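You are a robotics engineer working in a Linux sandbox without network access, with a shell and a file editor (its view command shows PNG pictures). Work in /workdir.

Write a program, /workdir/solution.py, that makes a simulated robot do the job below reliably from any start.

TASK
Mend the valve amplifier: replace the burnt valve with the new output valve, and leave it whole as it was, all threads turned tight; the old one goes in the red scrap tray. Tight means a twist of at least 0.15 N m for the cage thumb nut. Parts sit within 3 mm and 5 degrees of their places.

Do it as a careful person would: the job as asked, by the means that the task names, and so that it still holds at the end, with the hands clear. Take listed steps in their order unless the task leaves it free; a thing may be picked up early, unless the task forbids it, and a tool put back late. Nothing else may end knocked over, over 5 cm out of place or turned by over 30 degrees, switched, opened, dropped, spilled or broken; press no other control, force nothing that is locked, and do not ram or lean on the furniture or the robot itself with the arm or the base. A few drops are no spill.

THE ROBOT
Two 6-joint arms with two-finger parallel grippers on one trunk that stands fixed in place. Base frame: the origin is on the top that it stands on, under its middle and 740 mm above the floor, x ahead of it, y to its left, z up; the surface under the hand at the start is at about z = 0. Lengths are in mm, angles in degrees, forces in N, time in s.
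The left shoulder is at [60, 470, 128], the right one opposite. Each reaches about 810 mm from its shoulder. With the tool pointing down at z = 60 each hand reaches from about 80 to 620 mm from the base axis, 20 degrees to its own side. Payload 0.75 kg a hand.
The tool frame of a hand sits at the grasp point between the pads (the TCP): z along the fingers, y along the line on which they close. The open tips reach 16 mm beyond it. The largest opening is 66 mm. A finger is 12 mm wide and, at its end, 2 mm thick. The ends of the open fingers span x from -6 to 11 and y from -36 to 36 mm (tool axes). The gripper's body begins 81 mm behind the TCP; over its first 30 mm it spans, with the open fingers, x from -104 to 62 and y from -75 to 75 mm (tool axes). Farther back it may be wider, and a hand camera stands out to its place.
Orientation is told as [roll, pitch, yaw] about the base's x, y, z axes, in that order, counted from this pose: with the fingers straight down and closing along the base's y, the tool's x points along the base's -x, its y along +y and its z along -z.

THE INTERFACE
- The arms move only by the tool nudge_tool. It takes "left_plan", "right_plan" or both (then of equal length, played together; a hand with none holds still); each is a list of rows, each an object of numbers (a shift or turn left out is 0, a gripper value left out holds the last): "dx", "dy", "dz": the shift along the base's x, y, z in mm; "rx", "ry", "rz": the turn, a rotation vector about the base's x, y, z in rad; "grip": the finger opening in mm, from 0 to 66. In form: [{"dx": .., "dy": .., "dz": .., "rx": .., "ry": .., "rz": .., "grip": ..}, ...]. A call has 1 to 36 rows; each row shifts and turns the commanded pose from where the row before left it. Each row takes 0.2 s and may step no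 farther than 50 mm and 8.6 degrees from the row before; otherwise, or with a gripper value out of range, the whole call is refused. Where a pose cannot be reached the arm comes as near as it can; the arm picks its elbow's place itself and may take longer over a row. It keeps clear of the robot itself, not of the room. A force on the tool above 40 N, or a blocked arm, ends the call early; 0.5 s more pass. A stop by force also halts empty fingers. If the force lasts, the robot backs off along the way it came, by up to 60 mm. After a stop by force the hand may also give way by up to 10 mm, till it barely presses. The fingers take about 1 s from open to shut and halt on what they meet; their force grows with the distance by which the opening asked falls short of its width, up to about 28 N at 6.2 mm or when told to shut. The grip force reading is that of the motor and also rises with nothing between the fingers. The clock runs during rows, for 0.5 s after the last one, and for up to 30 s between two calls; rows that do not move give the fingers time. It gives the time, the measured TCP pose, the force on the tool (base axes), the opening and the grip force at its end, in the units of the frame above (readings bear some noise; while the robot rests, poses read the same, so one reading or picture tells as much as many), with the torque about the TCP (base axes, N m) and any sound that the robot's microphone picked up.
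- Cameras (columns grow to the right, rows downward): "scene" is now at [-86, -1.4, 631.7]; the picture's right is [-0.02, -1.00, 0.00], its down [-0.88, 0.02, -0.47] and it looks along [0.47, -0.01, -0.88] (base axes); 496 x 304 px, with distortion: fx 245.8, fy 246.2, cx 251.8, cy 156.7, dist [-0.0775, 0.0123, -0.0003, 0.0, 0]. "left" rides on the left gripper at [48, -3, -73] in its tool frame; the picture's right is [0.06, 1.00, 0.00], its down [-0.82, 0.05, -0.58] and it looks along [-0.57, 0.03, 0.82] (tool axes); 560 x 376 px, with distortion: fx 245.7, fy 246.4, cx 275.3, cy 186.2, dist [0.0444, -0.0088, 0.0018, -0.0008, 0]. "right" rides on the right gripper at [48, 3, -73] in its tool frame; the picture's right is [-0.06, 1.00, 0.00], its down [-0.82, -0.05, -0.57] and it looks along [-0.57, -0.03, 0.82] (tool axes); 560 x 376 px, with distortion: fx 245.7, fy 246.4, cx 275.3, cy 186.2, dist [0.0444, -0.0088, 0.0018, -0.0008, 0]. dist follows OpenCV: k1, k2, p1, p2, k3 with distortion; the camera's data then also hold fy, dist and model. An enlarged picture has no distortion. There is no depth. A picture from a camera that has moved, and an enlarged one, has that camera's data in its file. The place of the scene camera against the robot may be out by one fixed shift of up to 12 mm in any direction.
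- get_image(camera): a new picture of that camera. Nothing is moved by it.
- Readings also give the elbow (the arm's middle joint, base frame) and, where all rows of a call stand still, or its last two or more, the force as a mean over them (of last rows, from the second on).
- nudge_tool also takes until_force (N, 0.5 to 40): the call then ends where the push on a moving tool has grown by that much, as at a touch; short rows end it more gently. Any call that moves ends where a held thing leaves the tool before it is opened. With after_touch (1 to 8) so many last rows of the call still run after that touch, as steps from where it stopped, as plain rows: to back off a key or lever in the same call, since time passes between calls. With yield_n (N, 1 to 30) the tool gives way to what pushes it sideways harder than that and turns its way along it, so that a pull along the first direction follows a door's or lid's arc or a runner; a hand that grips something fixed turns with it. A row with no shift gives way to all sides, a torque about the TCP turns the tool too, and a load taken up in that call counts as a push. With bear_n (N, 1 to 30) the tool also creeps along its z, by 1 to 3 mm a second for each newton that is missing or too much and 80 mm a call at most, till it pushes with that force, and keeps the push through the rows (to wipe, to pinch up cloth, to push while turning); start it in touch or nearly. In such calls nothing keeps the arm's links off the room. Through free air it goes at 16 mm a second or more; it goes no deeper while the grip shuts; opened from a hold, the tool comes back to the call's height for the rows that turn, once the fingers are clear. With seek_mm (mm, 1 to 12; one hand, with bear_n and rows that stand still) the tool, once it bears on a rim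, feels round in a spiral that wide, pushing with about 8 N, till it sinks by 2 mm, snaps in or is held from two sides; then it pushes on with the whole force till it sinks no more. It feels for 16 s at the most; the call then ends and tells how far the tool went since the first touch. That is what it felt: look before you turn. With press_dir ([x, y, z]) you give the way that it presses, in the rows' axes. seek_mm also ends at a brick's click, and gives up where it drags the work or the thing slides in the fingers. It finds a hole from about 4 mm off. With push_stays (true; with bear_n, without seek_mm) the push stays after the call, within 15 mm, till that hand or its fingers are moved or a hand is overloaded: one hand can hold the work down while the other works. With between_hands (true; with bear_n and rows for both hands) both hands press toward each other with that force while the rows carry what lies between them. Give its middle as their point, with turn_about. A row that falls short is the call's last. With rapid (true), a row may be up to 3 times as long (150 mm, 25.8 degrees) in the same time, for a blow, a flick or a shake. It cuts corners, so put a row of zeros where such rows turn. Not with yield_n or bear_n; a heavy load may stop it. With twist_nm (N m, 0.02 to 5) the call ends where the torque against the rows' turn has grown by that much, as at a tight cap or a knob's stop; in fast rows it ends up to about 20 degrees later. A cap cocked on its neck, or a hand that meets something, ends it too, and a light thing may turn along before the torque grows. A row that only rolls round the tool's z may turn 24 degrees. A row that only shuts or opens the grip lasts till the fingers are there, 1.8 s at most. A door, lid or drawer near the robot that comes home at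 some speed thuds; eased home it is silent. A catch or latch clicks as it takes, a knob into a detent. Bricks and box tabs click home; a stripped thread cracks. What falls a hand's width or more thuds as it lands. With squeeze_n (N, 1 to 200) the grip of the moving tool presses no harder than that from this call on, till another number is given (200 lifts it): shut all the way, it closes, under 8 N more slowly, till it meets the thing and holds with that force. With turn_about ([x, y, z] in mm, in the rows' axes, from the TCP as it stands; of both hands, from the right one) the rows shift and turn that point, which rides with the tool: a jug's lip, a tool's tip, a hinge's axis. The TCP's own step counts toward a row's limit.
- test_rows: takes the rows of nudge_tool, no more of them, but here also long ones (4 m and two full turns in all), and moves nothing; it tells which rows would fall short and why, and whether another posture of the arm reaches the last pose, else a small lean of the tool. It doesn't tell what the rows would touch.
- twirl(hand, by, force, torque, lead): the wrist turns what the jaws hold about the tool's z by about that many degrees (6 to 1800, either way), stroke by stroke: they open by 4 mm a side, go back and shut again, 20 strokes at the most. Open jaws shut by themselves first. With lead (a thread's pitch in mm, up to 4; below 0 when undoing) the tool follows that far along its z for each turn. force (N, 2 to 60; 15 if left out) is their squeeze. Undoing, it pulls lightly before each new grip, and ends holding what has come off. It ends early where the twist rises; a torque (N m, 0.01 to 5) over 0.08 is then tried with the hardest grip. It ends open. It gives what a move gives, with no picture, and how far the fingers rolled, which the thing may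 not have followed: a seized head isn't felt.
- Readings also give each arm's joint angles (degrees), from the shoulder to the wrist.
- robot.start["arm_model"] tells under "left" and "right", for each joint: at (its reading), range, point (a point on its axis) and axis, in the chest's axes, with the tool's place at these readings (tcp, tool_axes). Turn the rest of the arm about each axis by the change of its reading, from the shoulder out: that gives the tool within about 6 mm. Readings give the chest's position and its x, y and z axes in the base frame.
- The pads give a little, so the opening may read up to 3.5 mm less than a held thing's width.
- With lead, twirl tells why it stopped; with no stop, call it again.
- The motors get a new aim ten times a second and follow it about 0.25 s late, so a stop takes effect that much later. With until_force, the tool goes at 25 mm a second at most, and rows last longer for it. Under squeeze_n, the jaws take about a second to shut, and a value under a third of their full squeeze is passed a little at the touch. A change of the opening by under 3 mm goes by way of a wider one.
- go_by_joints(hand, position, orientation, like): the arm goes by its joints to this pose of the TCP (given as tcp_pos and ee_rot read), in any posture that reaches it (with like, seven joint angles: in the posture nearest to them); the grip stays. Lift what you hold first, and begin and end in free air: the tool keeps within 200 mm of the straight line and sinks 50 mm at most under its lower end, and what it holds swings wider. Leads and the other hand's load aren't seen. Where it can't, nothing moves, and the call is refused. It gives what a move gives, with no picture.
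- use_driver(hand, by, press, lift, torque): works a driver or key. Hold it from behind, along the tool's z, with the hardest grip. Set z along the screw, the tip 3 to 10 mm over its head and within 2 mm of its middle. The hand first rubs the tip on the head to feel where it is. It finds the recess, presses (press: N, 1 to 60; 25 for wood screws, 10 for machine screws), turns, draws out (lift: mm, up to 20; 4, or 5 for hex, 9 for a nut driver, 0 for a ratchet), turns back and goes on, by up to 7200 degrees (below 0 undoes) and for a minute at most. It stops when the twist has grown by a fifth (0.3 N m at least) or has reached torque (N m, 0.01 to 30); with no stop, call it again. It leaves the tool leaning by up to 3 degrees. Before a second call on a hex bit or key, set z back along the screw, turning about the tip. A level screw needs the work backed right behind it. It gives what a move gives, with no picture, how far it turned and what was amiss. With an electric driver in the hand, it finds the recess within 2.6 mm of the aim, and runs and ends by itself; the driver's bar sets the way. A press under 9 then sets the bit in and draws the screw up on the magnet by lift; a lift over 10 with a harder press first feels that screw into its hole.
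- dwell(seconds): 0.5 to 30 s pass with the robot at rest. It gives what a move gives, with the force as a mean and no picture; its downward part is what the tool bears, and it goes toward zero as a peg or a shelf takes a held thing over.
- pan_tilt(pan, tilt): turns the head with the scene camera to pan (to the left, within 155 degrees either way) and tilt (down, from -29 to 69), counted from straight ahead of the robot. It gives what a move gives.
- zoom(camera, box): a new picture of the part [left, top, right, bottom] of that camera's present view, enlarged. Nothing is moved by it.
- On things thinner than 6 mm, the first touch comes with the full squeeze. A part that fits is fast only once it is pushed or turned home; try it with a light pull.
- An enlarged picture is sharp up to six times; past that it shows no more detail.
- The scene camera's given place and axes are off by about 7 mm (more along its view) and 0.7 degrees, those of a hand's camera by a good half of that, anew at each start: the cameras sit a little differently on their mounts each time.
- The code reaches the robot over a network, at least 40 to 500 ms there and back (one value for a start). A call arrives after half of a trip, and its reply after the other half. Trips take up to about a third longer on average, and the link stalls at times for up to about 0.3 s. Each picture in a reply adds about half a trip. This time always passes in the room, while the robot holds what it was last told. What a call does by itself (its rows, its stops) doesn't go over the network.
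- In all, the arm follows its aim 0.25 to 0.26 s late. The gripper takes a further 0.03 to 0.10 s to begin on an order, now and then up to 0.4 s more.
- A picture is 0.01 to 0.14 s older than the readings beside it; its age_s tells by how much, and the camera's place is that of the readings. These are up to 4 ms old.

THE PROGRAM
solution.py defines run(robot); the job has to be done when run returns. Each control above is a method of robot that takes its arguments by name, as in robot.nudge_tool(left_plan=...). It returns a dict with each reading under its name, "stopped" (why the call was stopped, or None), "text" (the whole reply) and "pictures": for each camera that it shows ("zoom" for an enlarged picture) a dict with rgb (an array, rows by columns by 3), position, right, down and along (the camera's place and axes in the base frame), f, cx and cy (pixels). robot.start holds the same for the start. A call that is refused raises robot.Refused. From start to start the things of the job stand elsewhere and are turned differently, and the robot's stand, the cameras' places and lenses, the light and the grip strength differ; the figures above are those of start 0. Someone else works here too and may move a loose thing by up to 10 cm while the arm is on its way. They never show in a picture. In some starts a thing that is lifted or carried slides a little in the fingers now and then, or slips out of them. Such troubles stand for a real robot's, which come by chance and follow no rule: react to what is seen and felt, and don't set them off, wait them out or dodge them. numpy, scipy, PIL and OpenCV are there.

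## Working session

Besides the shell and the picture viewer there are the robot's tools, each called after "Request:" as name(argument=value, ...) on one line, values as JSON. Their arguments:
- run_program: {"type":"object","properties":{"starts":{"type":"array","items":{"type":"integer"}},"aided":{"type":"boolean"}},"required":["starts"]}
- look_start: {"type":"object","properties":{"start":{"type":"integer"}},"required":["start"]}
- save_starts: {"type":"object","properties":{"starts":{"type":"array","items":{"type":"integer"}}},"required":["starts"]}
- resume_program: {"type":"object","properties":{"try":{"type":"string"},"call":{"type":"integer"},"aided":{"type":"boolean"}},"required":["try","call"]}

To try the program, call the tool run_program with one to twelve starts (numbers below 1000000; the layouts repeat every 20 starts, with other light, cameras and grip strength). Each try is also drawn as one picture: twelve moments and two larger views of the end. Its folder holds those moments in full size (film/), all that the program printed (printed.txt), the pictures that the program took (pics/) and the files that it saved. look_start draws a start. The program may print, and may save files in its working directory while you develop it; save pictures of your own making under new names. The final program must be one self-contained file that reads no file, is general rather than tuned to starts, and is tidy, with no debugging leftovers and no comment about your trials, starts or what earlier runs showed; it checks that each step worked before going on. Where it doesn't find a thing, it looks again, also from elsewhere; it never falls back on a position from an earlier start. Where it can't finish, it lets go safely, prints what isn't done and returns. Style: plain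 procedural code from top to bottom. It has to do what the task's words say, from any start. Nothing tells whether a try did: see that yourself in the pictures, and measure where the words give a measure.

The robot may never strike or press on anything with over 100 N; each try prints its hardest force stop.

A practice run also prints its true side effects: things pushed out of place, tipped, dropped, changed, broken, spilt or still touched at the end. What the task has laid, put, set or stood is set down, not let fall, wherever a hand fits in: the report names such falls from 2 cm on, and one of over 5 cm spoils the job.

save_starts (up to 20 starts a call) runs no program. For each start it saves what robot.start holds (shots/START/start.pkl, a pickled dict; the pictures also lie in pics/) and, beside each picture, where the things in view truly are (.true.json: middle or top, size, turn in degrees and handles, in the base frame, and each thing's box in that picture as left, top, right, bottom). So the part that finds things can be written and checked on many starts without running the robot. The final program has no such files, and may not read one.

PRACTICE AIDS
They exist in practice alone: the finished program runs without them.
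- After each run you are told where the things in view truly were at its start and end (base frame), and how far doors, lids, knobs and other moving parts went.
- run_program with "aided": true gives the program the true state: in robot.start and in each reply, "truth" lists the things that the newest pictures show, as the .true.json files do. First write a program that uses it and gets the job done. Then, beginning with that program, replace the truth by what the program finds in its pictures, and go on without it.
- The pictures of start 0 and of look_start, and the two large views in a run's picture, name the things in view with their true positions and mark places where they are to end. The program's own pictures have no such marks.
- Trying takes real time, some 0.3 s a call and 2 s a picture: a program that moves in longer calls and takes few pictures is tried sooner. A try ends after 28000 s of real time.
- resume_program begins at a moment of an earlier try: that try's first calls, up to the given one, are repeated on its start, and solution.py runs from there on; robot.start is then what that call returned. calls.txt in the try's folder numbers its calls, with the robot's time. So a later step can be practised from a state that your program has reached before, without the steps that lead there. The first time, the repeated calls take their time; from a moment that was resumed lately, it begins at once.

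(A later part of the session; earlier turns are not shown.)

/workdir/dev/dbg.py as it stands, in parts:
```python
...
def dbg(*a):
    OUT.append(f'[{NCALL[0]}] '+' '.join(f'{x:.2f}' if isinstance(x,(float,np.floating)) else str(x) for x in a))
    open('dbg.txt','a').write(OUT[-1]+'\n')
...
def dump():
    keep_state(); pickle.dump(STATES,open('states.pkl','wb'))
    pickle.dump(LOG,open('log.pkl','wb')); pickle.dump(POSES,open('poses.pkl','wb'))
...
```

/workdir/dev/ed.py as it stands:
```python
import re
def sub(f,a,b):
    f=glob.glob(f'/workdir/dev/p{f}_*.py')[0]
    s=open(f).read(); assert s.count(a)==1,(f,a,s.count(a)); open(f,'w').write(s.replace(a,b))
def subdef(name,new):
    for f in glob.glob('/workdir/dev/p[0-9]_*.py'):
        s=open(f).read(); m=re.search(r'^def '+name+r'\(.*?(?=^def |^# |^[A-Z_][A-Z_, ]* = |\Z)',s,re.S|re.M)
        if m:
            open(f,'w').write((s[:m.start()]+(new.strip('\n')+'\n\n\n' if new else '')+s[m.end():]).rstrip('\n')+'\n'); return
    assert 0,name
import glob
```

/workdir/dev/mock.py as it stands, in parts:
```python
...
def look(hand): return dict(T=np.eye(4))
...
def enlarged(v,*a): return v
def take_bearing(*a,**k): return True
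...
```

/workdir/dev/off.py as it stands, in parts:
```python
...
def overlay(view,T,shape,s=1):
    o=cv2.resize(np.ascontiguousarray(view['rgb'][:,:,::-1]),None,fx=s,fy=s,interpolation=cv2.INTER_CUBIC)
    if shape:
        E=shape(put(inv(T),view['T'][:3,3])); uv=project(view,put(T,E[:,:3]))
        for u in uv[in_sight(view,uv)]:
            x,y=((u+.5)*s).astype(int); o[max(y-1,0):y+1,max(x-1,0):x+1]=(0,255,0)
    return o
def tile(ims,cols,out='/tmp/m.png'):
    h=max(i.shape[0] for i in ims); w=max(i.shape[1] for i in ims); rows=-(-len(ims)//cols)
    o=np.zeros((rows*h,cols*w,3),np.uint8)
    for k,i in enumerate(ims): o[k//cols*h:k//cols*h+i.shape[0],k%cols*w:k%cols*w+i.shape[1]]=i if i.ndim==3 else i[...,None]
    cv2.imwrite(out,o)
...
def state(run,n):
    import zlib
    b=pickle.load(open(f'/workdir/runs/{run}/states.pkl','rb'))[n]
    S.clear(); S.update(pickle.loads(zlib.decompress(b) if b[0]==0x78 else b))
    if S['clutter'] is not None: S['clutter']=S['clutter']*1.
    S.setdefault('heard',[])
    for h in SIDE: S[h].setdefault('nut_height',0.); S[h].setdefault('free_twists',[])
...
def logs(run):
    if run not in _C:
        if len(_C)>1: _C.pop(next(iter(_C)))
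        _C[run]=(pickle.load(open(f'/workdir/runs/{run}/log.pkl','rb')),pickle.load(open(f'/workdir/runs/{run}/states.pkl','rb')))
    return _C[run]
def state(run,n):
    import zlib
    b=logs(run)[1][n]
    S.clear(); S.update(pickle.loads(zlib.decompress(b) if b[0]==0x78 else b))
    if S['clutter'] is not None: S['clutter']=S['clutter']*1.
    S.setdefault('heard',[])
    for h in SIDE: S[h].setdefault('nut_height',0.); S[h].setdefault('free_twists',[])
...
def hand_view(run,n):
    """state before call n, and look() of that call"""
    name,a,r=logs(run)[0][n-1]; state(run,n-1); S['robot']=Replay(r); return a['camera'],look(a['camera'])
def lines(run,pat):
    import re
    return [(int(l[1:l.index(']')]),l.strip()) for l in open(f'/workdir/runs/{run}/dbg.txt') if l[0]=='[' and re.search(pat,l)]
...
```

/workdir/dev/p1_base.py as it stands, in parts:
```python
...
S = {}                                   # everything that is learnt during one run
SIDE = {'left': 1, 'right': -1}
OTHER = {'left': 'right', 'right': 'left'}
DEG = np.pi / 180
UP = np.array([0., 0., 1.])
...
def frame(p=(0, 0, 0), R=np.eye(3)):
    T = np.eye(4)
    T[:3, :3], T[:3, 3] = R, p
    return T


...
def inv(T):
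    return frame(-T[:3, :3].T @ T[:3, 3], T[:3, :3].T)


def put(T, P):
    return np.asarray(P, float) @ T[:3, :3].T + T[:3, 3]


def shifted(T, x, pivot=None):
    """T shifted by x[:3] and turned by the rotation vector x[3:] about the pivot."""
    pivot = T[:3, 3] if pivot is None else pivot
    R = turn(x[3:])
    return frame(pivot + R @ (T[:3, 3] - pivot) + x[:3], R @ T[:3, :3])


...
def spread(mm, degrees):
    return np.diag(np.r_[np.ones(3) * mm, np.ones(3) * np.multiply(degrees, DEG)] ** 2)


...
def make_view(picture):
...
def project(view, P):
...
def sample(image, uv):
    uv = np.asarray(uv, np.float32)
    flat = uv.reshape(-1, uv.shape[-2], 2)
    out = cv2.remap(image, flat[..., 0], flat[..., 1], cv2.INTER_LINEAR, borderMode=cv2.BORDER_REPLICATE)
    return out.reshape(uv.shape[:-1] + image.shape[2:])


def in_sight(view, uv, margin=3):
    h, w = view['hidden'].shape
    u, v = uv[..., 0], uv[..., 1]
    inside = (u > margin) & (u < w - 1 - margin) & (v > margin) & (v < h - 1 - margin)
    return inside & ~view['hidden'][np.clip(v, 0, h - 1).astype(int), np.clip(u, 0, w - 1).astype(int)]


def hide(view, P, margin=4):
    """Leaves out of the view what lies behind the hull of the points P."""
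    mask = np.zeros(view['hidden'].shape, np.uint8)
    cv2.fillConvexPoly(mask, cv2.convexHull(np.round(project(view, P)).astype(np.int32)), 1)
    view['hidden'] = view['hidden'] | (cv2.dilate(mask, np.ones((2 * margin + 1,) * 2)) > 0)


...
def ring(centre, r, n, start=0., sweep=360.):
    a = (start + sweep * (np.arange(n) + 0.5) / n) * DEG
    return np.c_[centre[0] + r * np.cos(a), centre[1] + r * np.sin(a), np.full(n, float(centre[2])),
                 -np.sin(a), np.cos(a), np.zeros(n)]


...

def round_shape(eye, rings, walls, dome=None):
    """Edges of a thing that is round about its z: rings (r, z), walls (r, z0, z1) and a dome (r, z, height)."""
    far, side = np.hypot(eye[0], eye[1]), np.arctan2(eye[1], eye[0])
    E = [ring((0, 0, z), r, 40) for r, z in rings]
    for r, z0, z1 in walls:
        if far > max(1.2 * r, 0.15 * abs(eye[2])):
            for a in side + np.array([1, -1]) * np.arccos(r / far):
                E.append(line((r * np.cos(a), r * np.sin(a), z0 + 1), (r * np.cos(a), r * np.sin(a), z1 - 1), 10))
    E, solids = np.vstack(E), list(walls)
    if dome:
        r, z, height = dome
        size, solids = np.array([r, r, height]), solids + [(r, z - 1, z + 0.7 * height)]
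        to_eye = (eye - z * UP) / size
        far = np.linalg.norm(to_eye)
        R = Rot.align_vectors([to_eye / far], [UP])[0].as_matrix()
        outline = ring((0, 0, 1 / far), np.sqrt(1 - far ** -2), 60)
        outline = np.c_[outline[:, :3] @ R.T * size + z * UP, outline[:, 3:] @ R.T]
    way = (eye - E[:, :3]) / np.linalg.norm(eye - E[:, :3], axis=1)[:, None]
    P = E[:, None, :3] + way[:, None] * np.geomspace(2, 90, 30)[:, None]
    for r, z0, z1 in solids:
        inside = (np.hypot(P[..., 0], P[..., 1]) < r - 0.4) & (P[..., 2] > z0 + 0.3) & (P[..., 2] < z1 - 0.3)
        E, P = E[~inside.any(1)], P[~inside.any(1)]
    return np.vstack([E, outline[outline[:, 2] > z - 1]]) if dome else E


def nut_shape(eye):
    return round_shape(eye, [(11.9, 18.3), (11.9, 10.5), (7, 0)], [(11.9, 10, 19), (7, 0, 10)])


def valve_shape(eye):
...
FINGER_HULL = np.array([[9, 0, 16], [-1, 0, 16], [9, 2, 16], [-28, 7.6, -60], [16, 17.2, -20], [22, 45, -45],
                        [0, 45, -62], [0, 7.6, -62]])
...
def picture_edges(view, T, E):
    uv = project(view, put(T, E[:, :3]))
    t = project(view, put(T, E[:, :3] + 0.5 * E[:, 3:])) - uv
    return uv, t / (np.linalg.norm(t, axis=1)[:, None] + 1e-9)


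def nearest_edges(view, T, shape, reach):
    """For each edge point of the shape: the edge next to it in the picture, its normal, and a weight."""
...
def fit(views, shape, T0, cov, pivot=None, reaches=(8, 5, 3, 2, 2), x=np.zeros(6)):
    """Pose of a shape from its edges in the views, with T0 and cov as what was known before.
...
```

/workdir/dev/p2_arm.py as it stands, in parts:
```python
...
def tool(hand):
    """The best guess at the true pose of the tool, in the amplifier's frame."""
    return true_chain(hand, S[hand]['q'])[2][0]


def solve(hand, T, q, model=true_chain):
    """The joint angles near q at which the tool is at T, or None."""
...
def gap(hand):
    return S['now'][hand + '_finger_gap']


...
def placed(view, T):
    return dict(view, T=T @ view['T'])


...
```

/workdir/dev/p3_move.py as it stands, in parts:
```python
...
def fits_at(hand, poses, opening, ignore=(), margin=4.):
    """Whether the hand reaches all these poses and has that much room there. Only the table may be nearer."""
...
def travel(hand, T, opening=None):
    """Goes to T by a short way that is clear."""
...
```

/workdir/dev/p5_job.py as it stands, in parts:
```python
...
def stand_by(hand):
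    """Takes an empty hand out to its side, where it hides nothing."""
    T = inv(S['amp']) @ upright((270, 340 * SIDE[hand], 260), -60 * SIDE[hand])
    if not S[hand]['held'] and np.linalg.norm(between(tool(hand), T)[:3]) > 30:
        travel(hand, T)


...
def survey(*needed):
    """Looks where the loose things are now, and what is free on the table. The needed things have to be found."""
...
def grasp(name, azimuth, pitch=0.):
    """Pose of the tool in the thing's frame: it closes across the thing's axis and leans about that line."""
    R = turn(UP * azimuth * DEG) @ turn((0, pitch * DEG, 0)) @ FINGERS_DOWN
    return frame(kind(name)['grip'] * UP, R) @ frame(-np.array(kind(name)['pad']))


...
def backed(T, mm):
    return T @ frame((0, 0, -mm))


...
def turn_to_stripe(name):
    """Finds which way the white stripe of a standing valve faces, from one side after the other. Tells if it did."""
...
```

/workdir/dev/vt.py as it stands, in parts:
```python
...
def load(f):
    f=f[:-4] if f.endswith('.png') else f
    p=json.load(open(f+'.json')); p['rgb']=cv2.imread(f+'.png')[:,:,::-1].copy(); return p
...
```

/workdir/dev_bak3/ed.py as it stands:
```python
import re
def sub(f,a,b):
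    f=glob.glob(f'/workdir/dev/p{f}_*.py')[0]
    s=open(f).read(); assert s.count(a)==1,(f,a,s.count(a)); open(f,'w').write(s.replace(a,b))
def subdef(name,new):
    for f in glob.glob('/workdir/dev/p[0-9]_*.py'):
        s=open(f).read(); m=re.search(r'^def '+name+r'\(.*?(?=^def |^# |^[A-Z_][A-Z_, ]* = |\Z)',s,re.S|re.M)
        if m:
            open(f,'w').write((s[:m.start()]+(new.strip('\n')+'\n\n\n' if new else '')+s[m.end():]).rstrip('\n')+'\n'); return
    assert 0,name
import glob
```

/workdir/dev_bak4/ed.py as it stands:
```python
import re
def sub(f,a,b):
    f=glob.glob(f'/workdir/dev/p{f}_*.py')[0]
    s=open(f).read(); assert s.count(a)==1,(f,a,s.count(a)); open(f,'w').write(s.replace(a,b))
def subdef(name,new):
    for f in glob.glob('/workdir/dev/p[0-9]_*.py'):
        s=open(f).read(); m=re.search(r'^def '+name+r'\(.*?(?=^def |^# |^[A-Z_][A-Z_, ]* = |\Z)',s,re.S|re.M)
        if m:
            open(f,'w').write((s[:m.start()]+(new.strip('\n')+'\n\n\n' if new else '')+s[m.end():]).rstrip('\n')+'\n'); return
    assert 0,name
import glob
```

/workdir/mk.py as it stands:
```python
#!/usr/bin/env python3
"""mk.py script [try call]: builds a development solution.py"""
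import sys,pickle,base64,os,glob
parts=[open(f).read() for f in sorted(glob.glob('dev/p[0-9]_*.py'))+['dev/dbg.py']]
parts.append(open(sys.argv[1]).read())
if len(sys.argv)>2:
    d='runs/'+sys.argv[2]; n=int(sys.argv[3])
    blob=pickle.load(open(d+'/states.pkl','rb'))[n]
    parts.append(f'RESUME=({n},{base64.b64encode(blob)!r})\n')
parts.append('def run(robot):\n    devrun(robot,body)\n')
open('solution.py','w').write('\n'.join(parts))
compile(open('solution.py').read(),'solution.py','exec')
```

```bash
cd /workdir; rm -f /tmp/m.png; cat > /tmp/a.py <<'E'
exec(open('/workdir/dev/off.py').read())
ims=[]
for n in (318,327,353):
    h,v=hand_view('024_start18',n)
    ims.append(cv2.resize(v['rgb'][0:330,130:430,::-1],None,fx=2,fy=2,interpolation=cv2.INTER_CUBIC))
for run in ('024_start3','024_start5','024_start13'):
    for n,l in lines(run,'stripe')[:4]:
        name,a,r=logs(run)[0][n-1]
        print(run,l,a)
        if a['camera']!='scene': 
            ims.append(r['pictures']['zoom']['rgb'][:,:,::-1].copy()); break
tile(ims,3)
E
python3 /tmp/a.py
```

```text
024_start3 [487] stripe 327 1.00 57.17 143 {'camera': 'scene', 'box': [213.31029808235687, 171.77471770761636, 290.22243456711726, 218.91441426279206]}
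024_start3 [491] stripe 179 1.10 67.44 129 {'camera': 'left', 'box': [213.2158585877848, 88.41646736159677, 329.8562553309586, 166.73216231772776]}
024_start5 [289] stripe 265 1.13 96.73 144 {'camera': 'scene', 'box': [260.31073193492756, 179.6078795975015, 349.92072869487794, 234.53013567618075]}
024_start5 [292] stripe 101 0.95 50.47 129 {'camera': 'right', 'box': [215.073381116217, 88.45154334732271, 333.4663393747297, 167.9439581780384]}
024_start13 [197] stripe 318 0.98 44.63 144 {'camera': 'scene', 'box': [255.40248346787587, 174.2780324295739, 345.8886381519859, 229.73728852628653]}
024_start13 [200] stripe 68 0.96 46.62 130 {'camera': 'right', 'box': [211.9997222640256, 92.0220152187211, 332.2892968989201, 172.78787247357883]}
```

View /tmp/m.png

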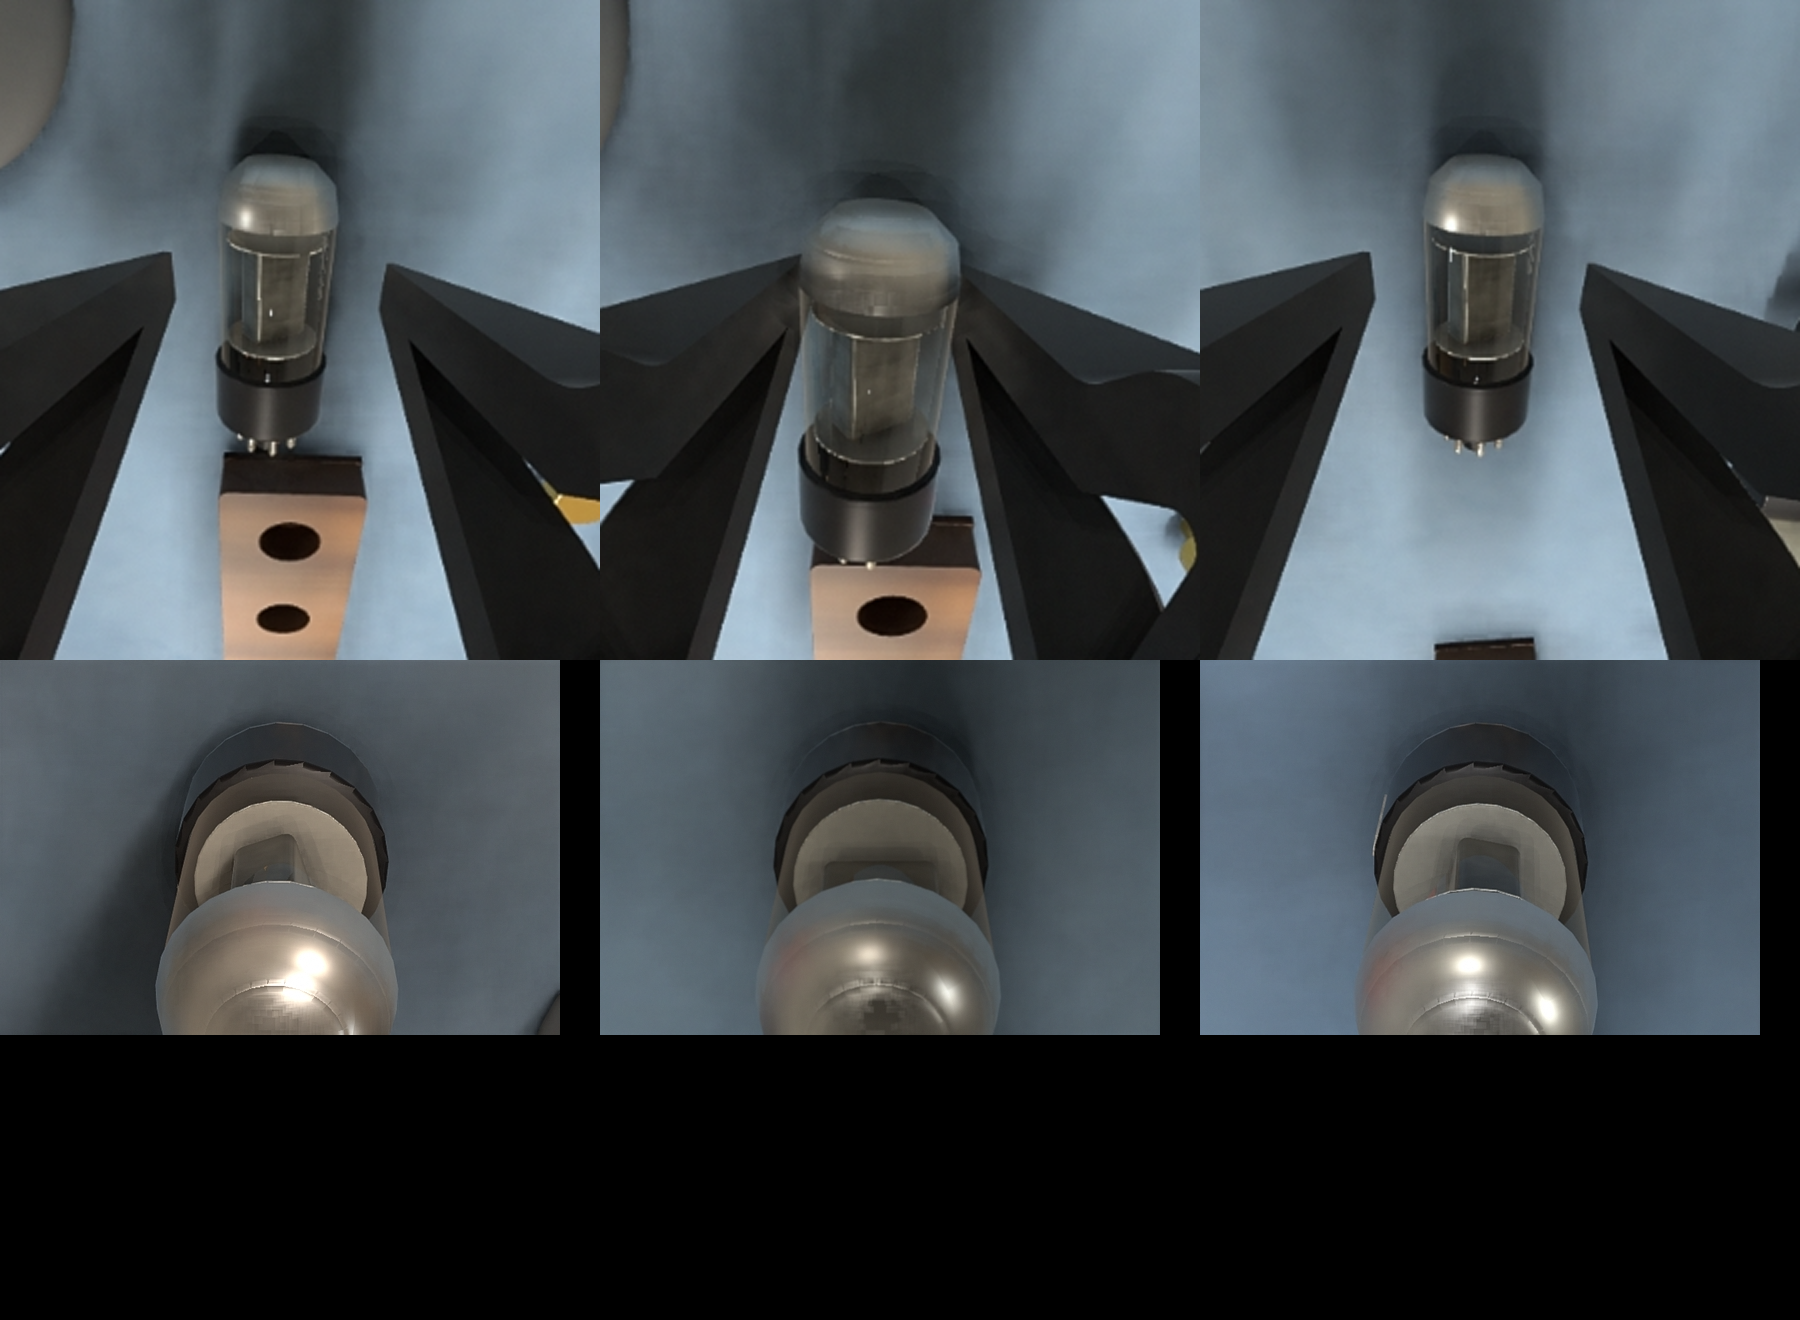

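```bash
cd /workdir; cat > dev/h1.py <<'E'
def body():
    survey('new valve'); turn_to_stripe('new valve')
    for name in ('burnt valve','new valve'):
        for az,pitch in ((0,0),(0,-15),(0,-30),(0,-45),(40,-45),(-40,-45),(90,-30),(-90,-30),(180,-30)):
            spy=S['at'][name]@backed(grasp(name,az,pitch),45)@frame((12,0,0))
            for hand in SIDE:
                if fits_at(hand,[spy],66,margin=12):
                    stand_by(OTHER[hand]); travel(hand,spy,66)
                    view=look(hand); take_bearing(hand,view)
                    enlarged(placed(view,tool(hand)),put(S['at'][name],48*UP),48,hand)
                    dbg('SPY',name,hand,az,pitch)
                    break
    for hand in SIDE: stand_by(hand)
E
./mk.py dev/h1.py 024_start3 114; grep -n "" runs/024_start3/calls.txt | sed -n '112,117p' | cut -c1-150
```

```text
112:112 285.1 s nudge_tool
113:113 286.0 s nudge_tool
114:114 287.9 s nudge_tool
115:115 290.5 s nudge_tool
116:116 290.6 s get_image
117:117 290.7 s zoom
```

Request:
resume_program(try="024_start3", call=114, aided=true)

```text
start 3: the program ran to its end; ended at 359 s after 44 calls; force stops 0; side effects: none; picture: runs/025_start3/film.png
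truly, at the start (base frame, mm): valve cage middle [252.0, 50.0, 104.0], turned -90.0 degrees; output valve middle [252.0, 104.0, 100.0], turned -90.0 degrees; output valve middle [114.0, 8.0, 43.0], turned 144.0 degrees; rectifier valve middle [252.0, -4.0, 100.0], turned -90.0 degrees; cage thumb nut middle [252.0, 172.0, 68.0], turned -90.0 degrees; cage thumb nut middle [252.0, -72.0, 68.0], turned -90.0 degrees; burnt valve middle [252.0, 50.0, 100.0], turned -90.0 degrees; red scrap tray top [345.0, -225.0, 4.0], turned -90.0 degrees; amplifier chassis middle [293.0, 50.0, 62.0], turned -90.0 degrees; scrap tray middle [345.0, -225.0, 17.0], turned -90.0 degrees; leaflet middle [532.0, -54.0, 133.0], turned -89.0 degrees; valve holder middle [235.0, -270.0, 10.0], turned 0.0 degrees
truly, at the end (base frame, mm): valve cage middle [308.0, 389.0, 48.0], turned -90.0 degrees; output valve middle [252.0, 104.0, 100.0], turned -90.0 degrees; output valve middle [114.0, 8.0, 43.0], turned 144.0 degrees; rectifier valve middle [252.0, -4.0, 100.0], turned -90.0 degrees; cage thumb nut middle [230.0, 262.0, 10.0], turned -67.0 degrees; cage thumb nut middle [163.0, -136.0, 10.0], turned -6.0 degrees; burnt valve middle [252.0, 50.0, 100.0], turned -90.0 degrees; red scrap tray top [345.0, -225.0, 4.0], turned -90.0 degrees; valve holder middle [235.0, -270.0, 10.0], turned 0.0 degrees; scrap tray middle [345.0, -225.0, 17.0], turned -90.0 degrees; amplifier chassis middle [293.0, 50.0, 62.0], turned -90.0 degrees; leaflet middle [532.0, -54.0, 133.0], turned -89.0 degrees
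```

```bash
cd /workdir; rm -f /tmp/m.png; grep -E "SPY|MISS|bearing" runs/025_start3/dbg.txt | cut -c1-150; cat > /tmp/a.py <<'E'
exec(open('/workdir/dev/off.py').read())
L=logs('025_start3')[0]
ims=[L[n-115][2]['pictures']['zoom']['rgb'][:,:,::-1].copy() for n,l in lines('025_start3','SPY')]
tile(ims,3)
E
python3 /tmp/a.py
```

```text
[126] bearing left score 0.94 n 33 x [ 0.32 -0.04 -0.03] [-0.02 -0.07  0.02]
[129] bearing left score 0.66 n 32 x [-0.19  0.01 -0.03] [-0.01  0.03 -0.  ]
[132] bearing left score 0.76 n 309 x [-0.84 -0.54 -0.07] [-0.17  0.19  0.01]
[133] SPY burnt valve left 0 0
[135] bearing left score 0.84 n 290 x [ 0.09  0.04 -0.07] [0.04 0.1  0.06]
[136] SPY burnt valve left 0 -15
[138] bearing left score 0.82 n 223 x [-0.35 -0.04 -0.21] [0.   0.01 0.03]
[139] SPY burnt valve left 0 -30
[141] bearing left score 0.73 n 139 x [ 0.39 -0.26  0.35] [ 0.02 -0.09  0.1 ]
[142] SPY burnt valve left -90 -30
[144] bearing left score 0.72 n 89 x [-0.04  0.36 -0.3 ] [-0.01 -0.01 -0.05]
[145] SPY burnt valve left 180 -30
[147] bearing left score 0.64 n 47 x [-0.03  0.11 -0.1 ] [0.02 0.02 0.  ]
[148] SPY new valve left 0 0
[150] bearing left score 0.69 n 54 x [-0.12 -0.05  0.09] [-0.01  0.01 -0.03]
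[151] SPY new valve left 0 -15
[153] bearing left score 0.72 n 55 x [-0.21 -0.   -0.04] [ 0.01  0.05 -0.05]
[154] SPY new valve left 0 -30
[156] bearing left score 0.00 n 0 x [0. 0. 0.] [0. 0. 0.]
[157] SPY new valve left -90 -30
```

View /tmp/m.png

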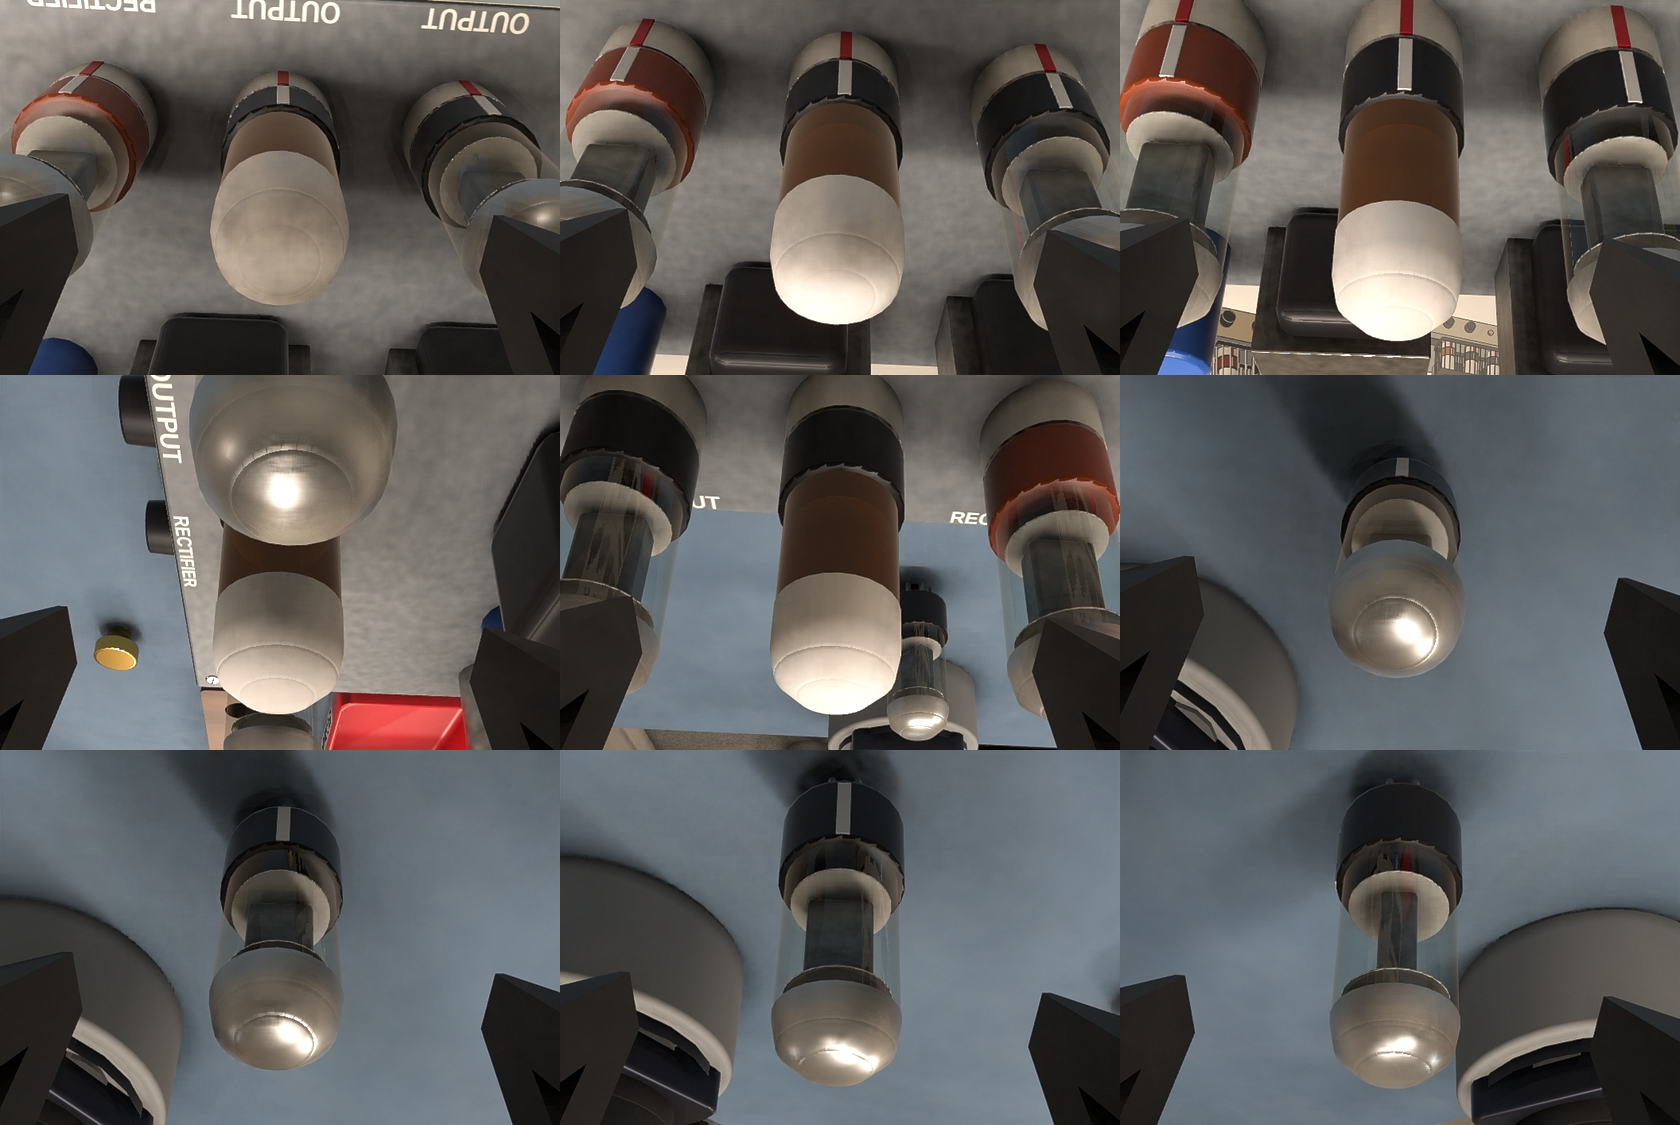

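```bash
cd /workdir; cat > /tmp/e.py <<'E'
exec(open('/workdir/dev/ed.py').read())
subdef('round_shape','''
def outline(eye, solid):
    """The outline of a convex body that is round about its z, given by its profile (r, z) from the bottom up."""
    far, side, path = np.hypot(eye[0], eye[1]), np.arctan2(eye[1], eye[0]), []
    for (r0, z0), (r1, z1) in zip([(0, solid[0][1])] + solid, solid + [(0, solid[-1][1])]):
        facing = np.arccos(np.clip((r0 * (z1 - z0) + (r1 - r0) * (eye[2] - z0)) / ((z1 - z0) * far + 1e-9), -1, 1))
        path += [(facing, r0, z0), (facing, r1, z1)]
    path = np.array(path)
    way = np.r_[0, np.cumsum(np.hypot(np.diff(path[:, 0]) * path[1:, 1], np.hypot(*np.diff(path[:, 1:], axis=0).T)))]
    a, r, z = (np.interp(np.arange(1, way[-1], 2)[:, None] + [0, .01], way, column) for column in path.T)
    P = np.vstack([np.dstack([r * np.cos(side + s * a), r * np.sin(side + s * a), z])[np.sin(a[:, 0]) > 1e-6]
                   for s in (1, -1)])
    return np.c_[P[:, 0], 100 * (P[:, 1] - P[:, 0])]


def round_shape(eye, solids, rings):
    """Edges of a thing that is round about its z: the outlines of its solid parts, and rings (r, z) that show on it."""
    E = np.vstack([outline(eye, solid) for solid in solids])
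    E = np.vstack([E[~np.isin(E[:, 2], [z for _, z in rings])]] + [ring((0, 0, z), r, 40) for r, z in rings])
    way = (eye - E[:, :3]) / np.linalg.norm(eye - E[:, :3], axis=1)[:, None]
    P = E[:, None, :3] + way[:, None] * np.geomspace(1, 90, 40)[:, None]
    inside = [np.hypot(P[..., 0], P[..., 1]) < np.interp(P[..., 2], *np.array(solid).T[::-1], 0, 0) - 0.4
              for solid in solids]
    return E[~np.any(inside, (0, 2))]
''')
subdef('nut_shape','''
def nut_shape(eye):
    return round_shape(eye, [[(7, 0), (7, 10)], [(11.9, 10.5), (11.9, 18.3)]], [(7, 0), (11.9, 10.5), (11.9, 18.3)])
''')
E
python3 /tmp/e.py; cat > /tmp/a.py <<'E'
exec(open('/workdir/dev/off.py').read())
from scipy.optimize import least_squares
run='025_start3'; L=logs(run)[0]
def zv(n):
    name,a,r=L[n-115]; state(run,n); v=make_view(r['pictures']['zoom']); c=a['camera']
    v=dict(v,T=tool(c)@S[c]['mount'])
    for s in (1,-1): hide(v,put(tool(c),(FINGER_HULL+[0,gap(c)/2,0])*[1,s,1]))
    return v
names='rb zb0 zb1 rg rc zc zc1 r2 z2 r3 z3 rm zm zu zbc'.split()
p0=np.array([16.2,14,33,14.5,14.7,73,77,10,84,3,86,12.6,39.6,69,62.])
def shp(p,burnt):
    rb,zb0,zb1,rg,rc,zc,zc1,r2,z2,r3,z3,rm,zm,zu,zbc=p
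    base=[(rb,zb0),(rb,zb1)]; cap=[(rc,zc1),(r2,z2),(r3,z3)]
    if burnt: return lambda eye: round_shape(eye,[base,[(rg,zb1+1),(rg,zbc)],[(rc,zbc)]+cap],[(rb,zb0),(rg,zb1+1),(rc,zbc),(rc,zc1),(r2,z2)])
    return lambda eye: round_shape(eye,[base,[(rm,zm-.6),(rm,zm)],[(rc,zc)]+cap],[(rb,zb0),(rb,zb1),(rm,zm),(rc,zc),(rc,zc1),(r2,z2),(rm,zu)])
V=[]
for n,l in lines(run,'SPY'):
    v=zv(n); b='burnt' in l; V.append([v,b,S['at']['burnt valve' if b else 'new valve']])
pickle.dump(V,open('/tmp/V.pkl','wb'))
tile([overlay(v,T,shp(p0,b),1) for v,b,T in V],3)
E
rm -f /tmp/m.png; python3 /tmp/a.py
```

```text
(no output)
```

View /tmp/m.png

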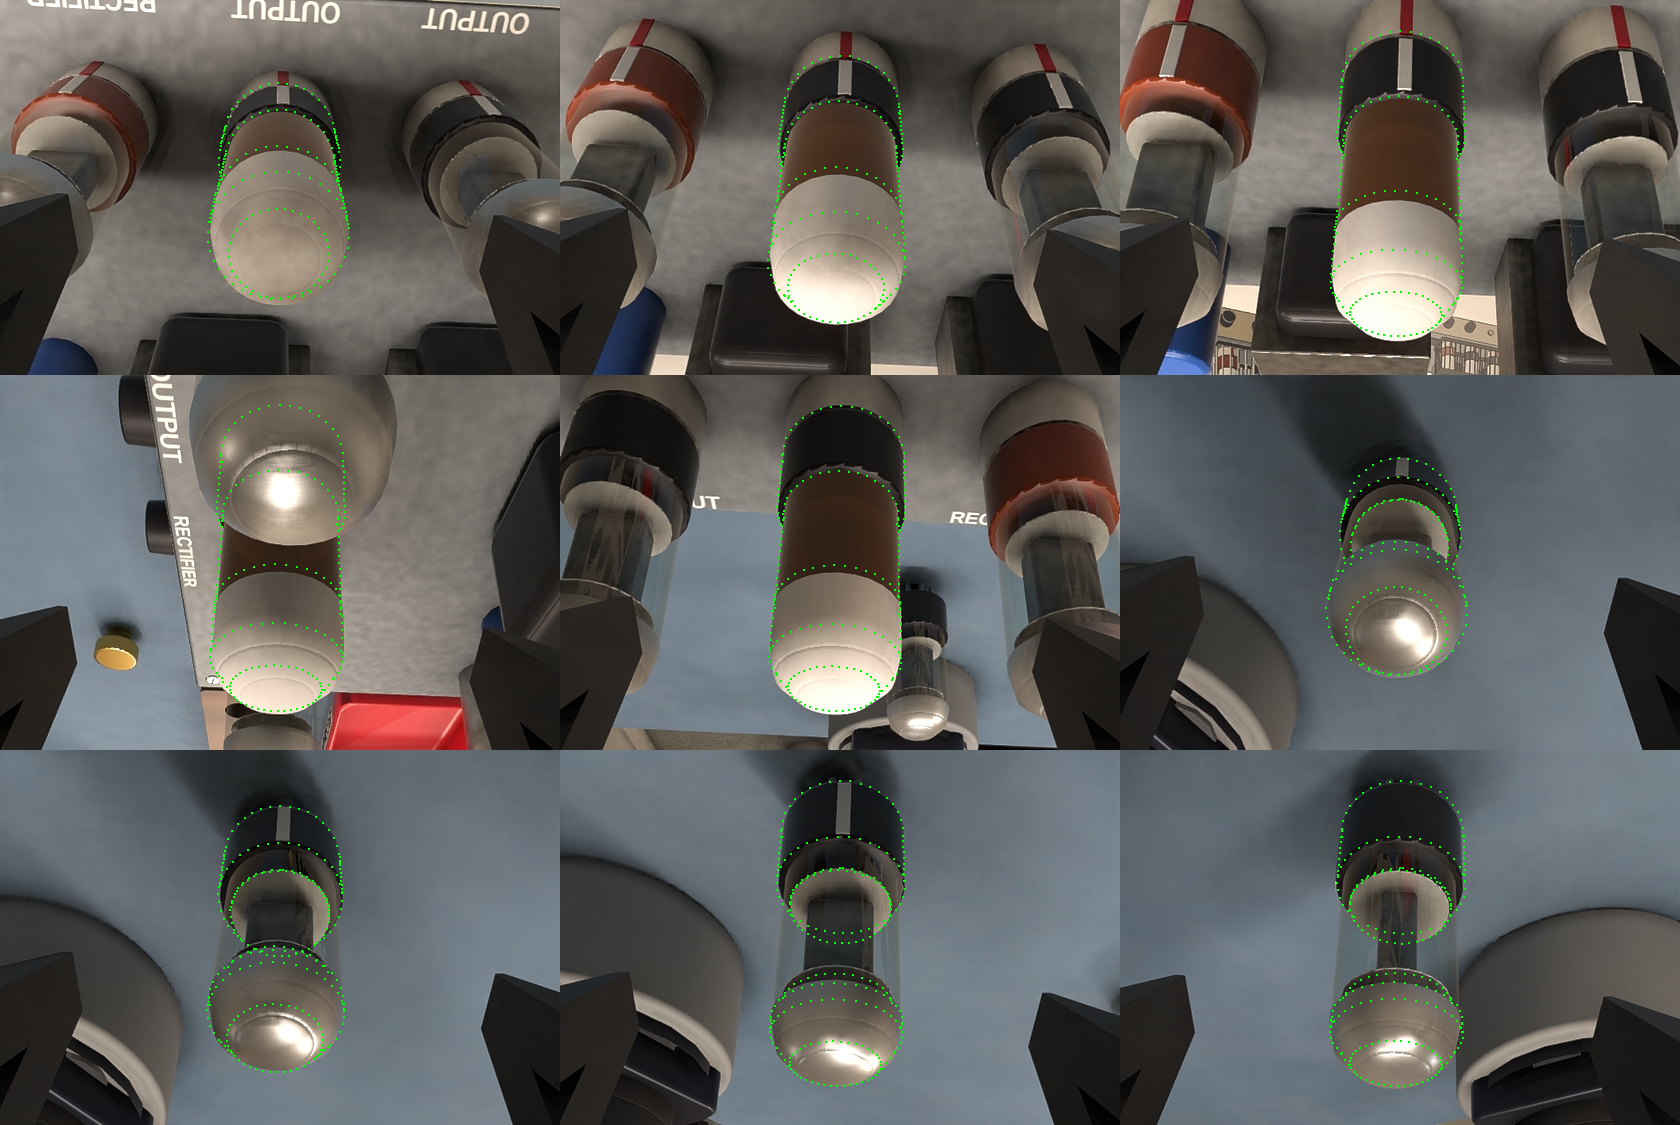

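```bash
cd /workdir; cat > /tmp/a.py <<'E'
exec(open('/workdir/dev/off.py').read())
V=pickle.load(open('/tmp/V.pkl','rb')); V=[x for i,x in enumerate(V) if i!=3]
def resp(v,T,E,blur):
    uv,t=picture_edges(v,T,E); ok=in_sight(v,uv); uv,t=uv[ok],t[ok]; n=np.c_[-t[:,1],t[:,0]]
    if len(uv)<3: return np.zeros(0)
    im=v.setdefault(('b',blur),cv2.GaussianBlur(v['im'],(0,0),blur))
    a,b,c=(sample(im,(uv+k*blur*n)[None])[0] for k in (-1,0,1))
    return np.sqrt(np.linalg.norm(a-c,axis=1)+1.5*np.linalg.norm(a+c-2*b,axis=1)*0)
# ring maps for the cap
for burnt in (1,0):
    R=np.arange(0.5,16.6,.1); Z=np.arange(58,89,.1); M=np.zeros((len(Z),len(R)))
    for v,b,T in V:
        if b!=burnt: continue
        sh=(lambda eye: round_shape(eye,[[(16.2,14),(16.2,33)],[(14.5,34),(14.5,64)]],[(16.2,14),(14.5,34)])) if b else (lambda eye: round_shape(eye,[[(16.2,14),(16.2,33)],[(12.6,39),(12.6,39.6)],[(14.7,73),(14.7,77),(10,84)]],[(16.2,14),(12.6,39.6),(14.7,73)]))
        f=fit([v],sh,T,spread(np.array([1,1,.3]),.05),reaches=(4,3,2,2)); T=f['T']; print(f['score'],f['x'][:3])
        eye=put(inv(T),v['T'][:3,3]); side=np.degrees(np.arctan2(eye[1],eye[0]))
        g=cv2.GaussianBlur(v['im'],(0,0),.7); G=np.sqrt(np.hypot(cv2.Sobel(g,-1,1,0),cv2.Sobel(g,-1,0,1)).sum(2))
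        a=(side+np.linspace(-85,85,40))*DEG
        P=np.stack(np.broadcast_arrays(R[None,:,None]*np.cos(a),R[None,:,None]*np.sin(a),Z[:,None,None]),-1)
        uv=project(v,put(T,P)); M+=np.median(sample(G,uv.reshape(len(Z),-1,2)).reshape(len(Z),len(R),-1),2)
    from scipy.ndimage import maximum_filter
    pk=np.argwhere((M==maximum_filter(M,15))); pk=sorted(pk,key=lambda p:-M[tuple(p)])[:10]
    print(burnt,[(round(R[j],1),round(Z[i],1),round(M[i,j],1)) for i,j in pk])
    cv2.imwrite(f'/tmp/r{burnt}.png',cv2.resize((M/M.max()*255).astype(np.uint8)[::-1],None,fx=3,fy=3))
tile([cv2.imread(f'/tmp/r{b}.png') for b in (1,0)],2)
E
rm -f /tmp/m.png; python3 /tmp/a.py
```

```text
0.6168199935115126 [ 0.34  0.14 -0.01]
0.4889520005503216 [ 0.42  0.11 -0.04]
0.49615057291353387 [ 0.5  -0.04 -0.01]
0.5612297871331973 [ 0.24  0.05 -0.02]
1 [(np.float64(14.8), np.float64(64.0), np.float64(90.5)), (np.float64(13.3), np.float64(81.3), np.float64(39.1)), (np.float64(0.5), np.float64(72.8), np.float64(34.7)), (np.float64(8.5), np.float64(58.3), np.float64(30.4)), (np.float64(12.1), np.float64(79.7), np.float64(30.2)), (np.float64(4.2), np.float64(75.2), np.float64(28.8)), (np.float64(10.6), np.float64(79.4), np.float64(28.1)), (np.float64(9.0), np.float64(78.3), np.float64(27.5)), (np.float64(6.4), np.float64(76.6), np.float64(27.3)), (np.float64(7.5), np.float64(77.4), np.float64(27.0))]
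0.5280832756983408 [ 0.1   0.23 -0.05]
0.49480094232266403 [ 0.09  0.11 -0.09]
0.4050183002709125 [ 0.01  0.13 -0.03]
0.4680344831167436 [ 0.25  0.45 -0.09]
0 [(np.float64(0.5), np.float64(77.9), np.float64(61.7)), (np.float64(12.5), np.float64(67.3), np.float64(57.0)), (np.float64(1.3), np.float64(80.7), np.float64(53.3)), (np.float64(7.9), np.float64(84.9), np.float64(52.8)), (np.float64(14.8), np.float64(72.4), np.float64(51.9)), (np.float64(5.0), np.float64(80.6), np.float64(51.2)), (np.float64(11.2), np.float64(65.5), np.float64(46.9)), (np.float64(0.9), np.float64(58.0), np.float64(45.8)), (np.float64(1.8), np.float64(83.2), np.float64(45.0)), (np.float64(0.5), np.float64(83.3), np.float64(44.9))]
```

```bash
cd /workdir; cat > /tmp/a.py <<'E'
exec(open('/workdir/dev/off.py').read())
from scipy.optimize import least_squares
from scipy.spatial import cKDTree
V=pickle.load(open('/tmp/V.pkl','rb')); V=[x for i,x in enumerate(V) if i!=3]
names='rb zb0 zb1 rg zg rc zc r1 z1 r2 z2 z3 rm zm zu zbc zc0'.split()
p0=np.array([16.2,14,33,14.5,34,14.7,72.4,13.3,81.3,7.9,84.9,86,12.6,39.6,67.3,64.,76])
def shp(p,burnt):
    rb,zb0,zb1,rg,zg,rc,zc,r1,z1,r2,z2,z3,rm,zm,zu,zbc,zc0=p
    base=[(rb,zb0),(rb,zb1)]; cap=[(rc,zc0),(r1,z1),(r2,z2),(0.1,z3)]
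    if burnt: return lambda eye: round_shape(eye,[base,[(rg,zg),(rg,zbc)],[(rc,zbc)]+cap],[(rb,zb0),(rg,zg),(rc,zbc),(r1,z1)])
    return lambda eye: round_shape(eye,[base,[(rm,zm-.01),(rm,zm)],[(rc,zc)]+cap],[(rb,zb0),(rb,zb1),(rm,zm),(rc,zc),(r1,z1),(r2,z2),(rm,zu)])
x=np.r_[p0,np.zeros(3*len(V))]; N=len(p0)
for reach in (6,4,3,2,2,2):
    F=[nearest_edges(v,shifted(T,np.r_[x[N+3*i:N+3*i+3],0,0,0]),shp(x[:N],b),reach) for i,(v,b,T) in enumerate(V)]
    def res(x):
        out=[(x[:N]-p0)/2,x[N:]/np.tile([.7,.7,.25],len(V))]
        for i,((v,b,T),(P,uv,n,w)) in enumerate(zip(V,F)):
            T=shifted(T,np.r_[x[N+3*i:N+3*i+3],0,0,0]); E=shp(x[:N],b)(put(inv(T),v['T'][:3,3]))
            k=cKDTree(E[:,:3]).query(P)[1]
            u,t=picture_edges(v,T,E[k]); nn=np.c_[-t[:,1],t[:,0]]; nn*=np.sign((nn*n).sum(1))[:,None]
            out.append(((u-uv)*nn).sum(1)*np.sqrt(w))
        return np.concatenate(out)
    for it in range(3):
        r=res(x); J=np.stack([(res(x+e*.003)-r)/.003 for e in np.eye(len(x))],1); J[np.abs(J)>15]=0
        W=1/(1+(r/(.3*reach))**2)**2; W[:len(x)]=1
        x=x-np.linalg.solve(J.T@(J*W[:,None]),J.T@(W*r))
    print(reach,dict(zip(names,x[:N].round(2).tolist())))
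print(x[N:].reshape(-1,3))
ims=[]
for i,(v,b,T) in enumerate(V):
    T=shifted(T,np.r_[x[N+3*i:N+3*i+3],0,0,0]); print(fit([v],shp(x[:N],b),T,spread(.01,.001),reaches=(2,))['score'])
    ims.append(overlay(v,T,shp(x[:N],b),2)[:,380:760])
tile(ims,4)
E
rm -f /tmp/m.png; python3 /tmp/a.py
```

```text
6 {'rb': 15.93, 'zb0': 13.87, 'zb1': 33.19, 'rg': 14.39, 'zg': 33.96, 'rc': 14.74, 'zc': 72.71, 'r1': 13.21, 'z1': 81.18, 'r2': 8.1, 'z2': 85.5, 'z3': 86.0, 'rm': 12.6, 'zm': 39.48, 'zu': 67.62, 'zbc': 63.98, 'zc0': 73.9}
4 {'rb': 15.91, 'zb0': 13.75, 'zb1': 33.22, 'rg': 14.41, 'zg': 33.84, 'rc': 14.76, 'zc': 72.83, 'r1': 13.21, 'z1': 81.04, 'r2': 8.1, 'z2': 85.63, 'z3': 86.0, 'rm': 12.6, 'zm': 39.57, 'zu': 67.84, 'zbc': 63.84, 'zc0': 73.9}
3 {'rb': 15.9, 'zb0': 13.66, 'zb1': 33.17, 'rg': 14.41, 'zg': 33.8, 'rc': 14.75, 'zc': 72.86, 'r1': 13.21, 'z1': 81.03, 'r2': 8.08, 'z2': 85.65, 'z3': 86.0, 'rm': 12.59, 'zm': 39.59, 'zu': 67.91, 'zbc': 63.81, 'zc0': 73.97}
2 {'rb': 15.9, 'zb0': 13.63, 'zb1': 33.15, 'rg': 14.42, 'zg': 33.75, 'rc': 14.76, 'zc': 72.89, 'r1': 13.21, 'z1': 81.02, 'r2': 8.07, 'z2': 85.66, 'z3': 86.0, 'rm': 12.58, 'zm': 39.63, 'zu': 67.93, 'zbc': 63.77, 'zc0': 74.02}
2 {'rb': 15.91, 'zb0': 13.7, 'zb1': 33.09, 'rg': 14.43, 'zg': 33.72, 'rc': 14.76, 'zc': 72.91, 'r1': 13.21, 'z1': 81.02, 'r2': 8.06, 'z2': 85.67, 'z3': 86.0, 'rm': 12.58, 'zm': 39.65, 'zu': 67.95, 'zbc': 63.76, 'zc0': 74.0}
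2 {'rb': 15.92, 'zb0': 13.85, 'zb1': 32.98, 'rg': 14.43, 'zg': 33.7, 'rc': 14.76, 'zc': 72.92, 'r1': 13.22, 'z1': 81.01, 'r2': 8.05, 'z2': 85.67, 'z3': 86.0, 'rm': 12.57, 'zm': 39.67, 'zu': 67.96, 'zbc': 63.74, 'zc0': 73.95}
[[ 0.3   0.12  0.09]
 [ 0.38  0.1   0.19]
 [ 0.48 -0.01  0.28]
 [ 0.29  0.06  0.27]
 [ 0.14  0.42 -0.11]
 [ 0.23  0.34 -0.28]
 [ 0.18  0.38 -0.44]
 [ 0.32  0.42 -0.02]]
0.7664740043701698
0.7850511418347895
0.727264289252252
0.7999301731941045
0.5766361718223524
0.6305628282692756
0.5845004966162897
0.671703838711539
```

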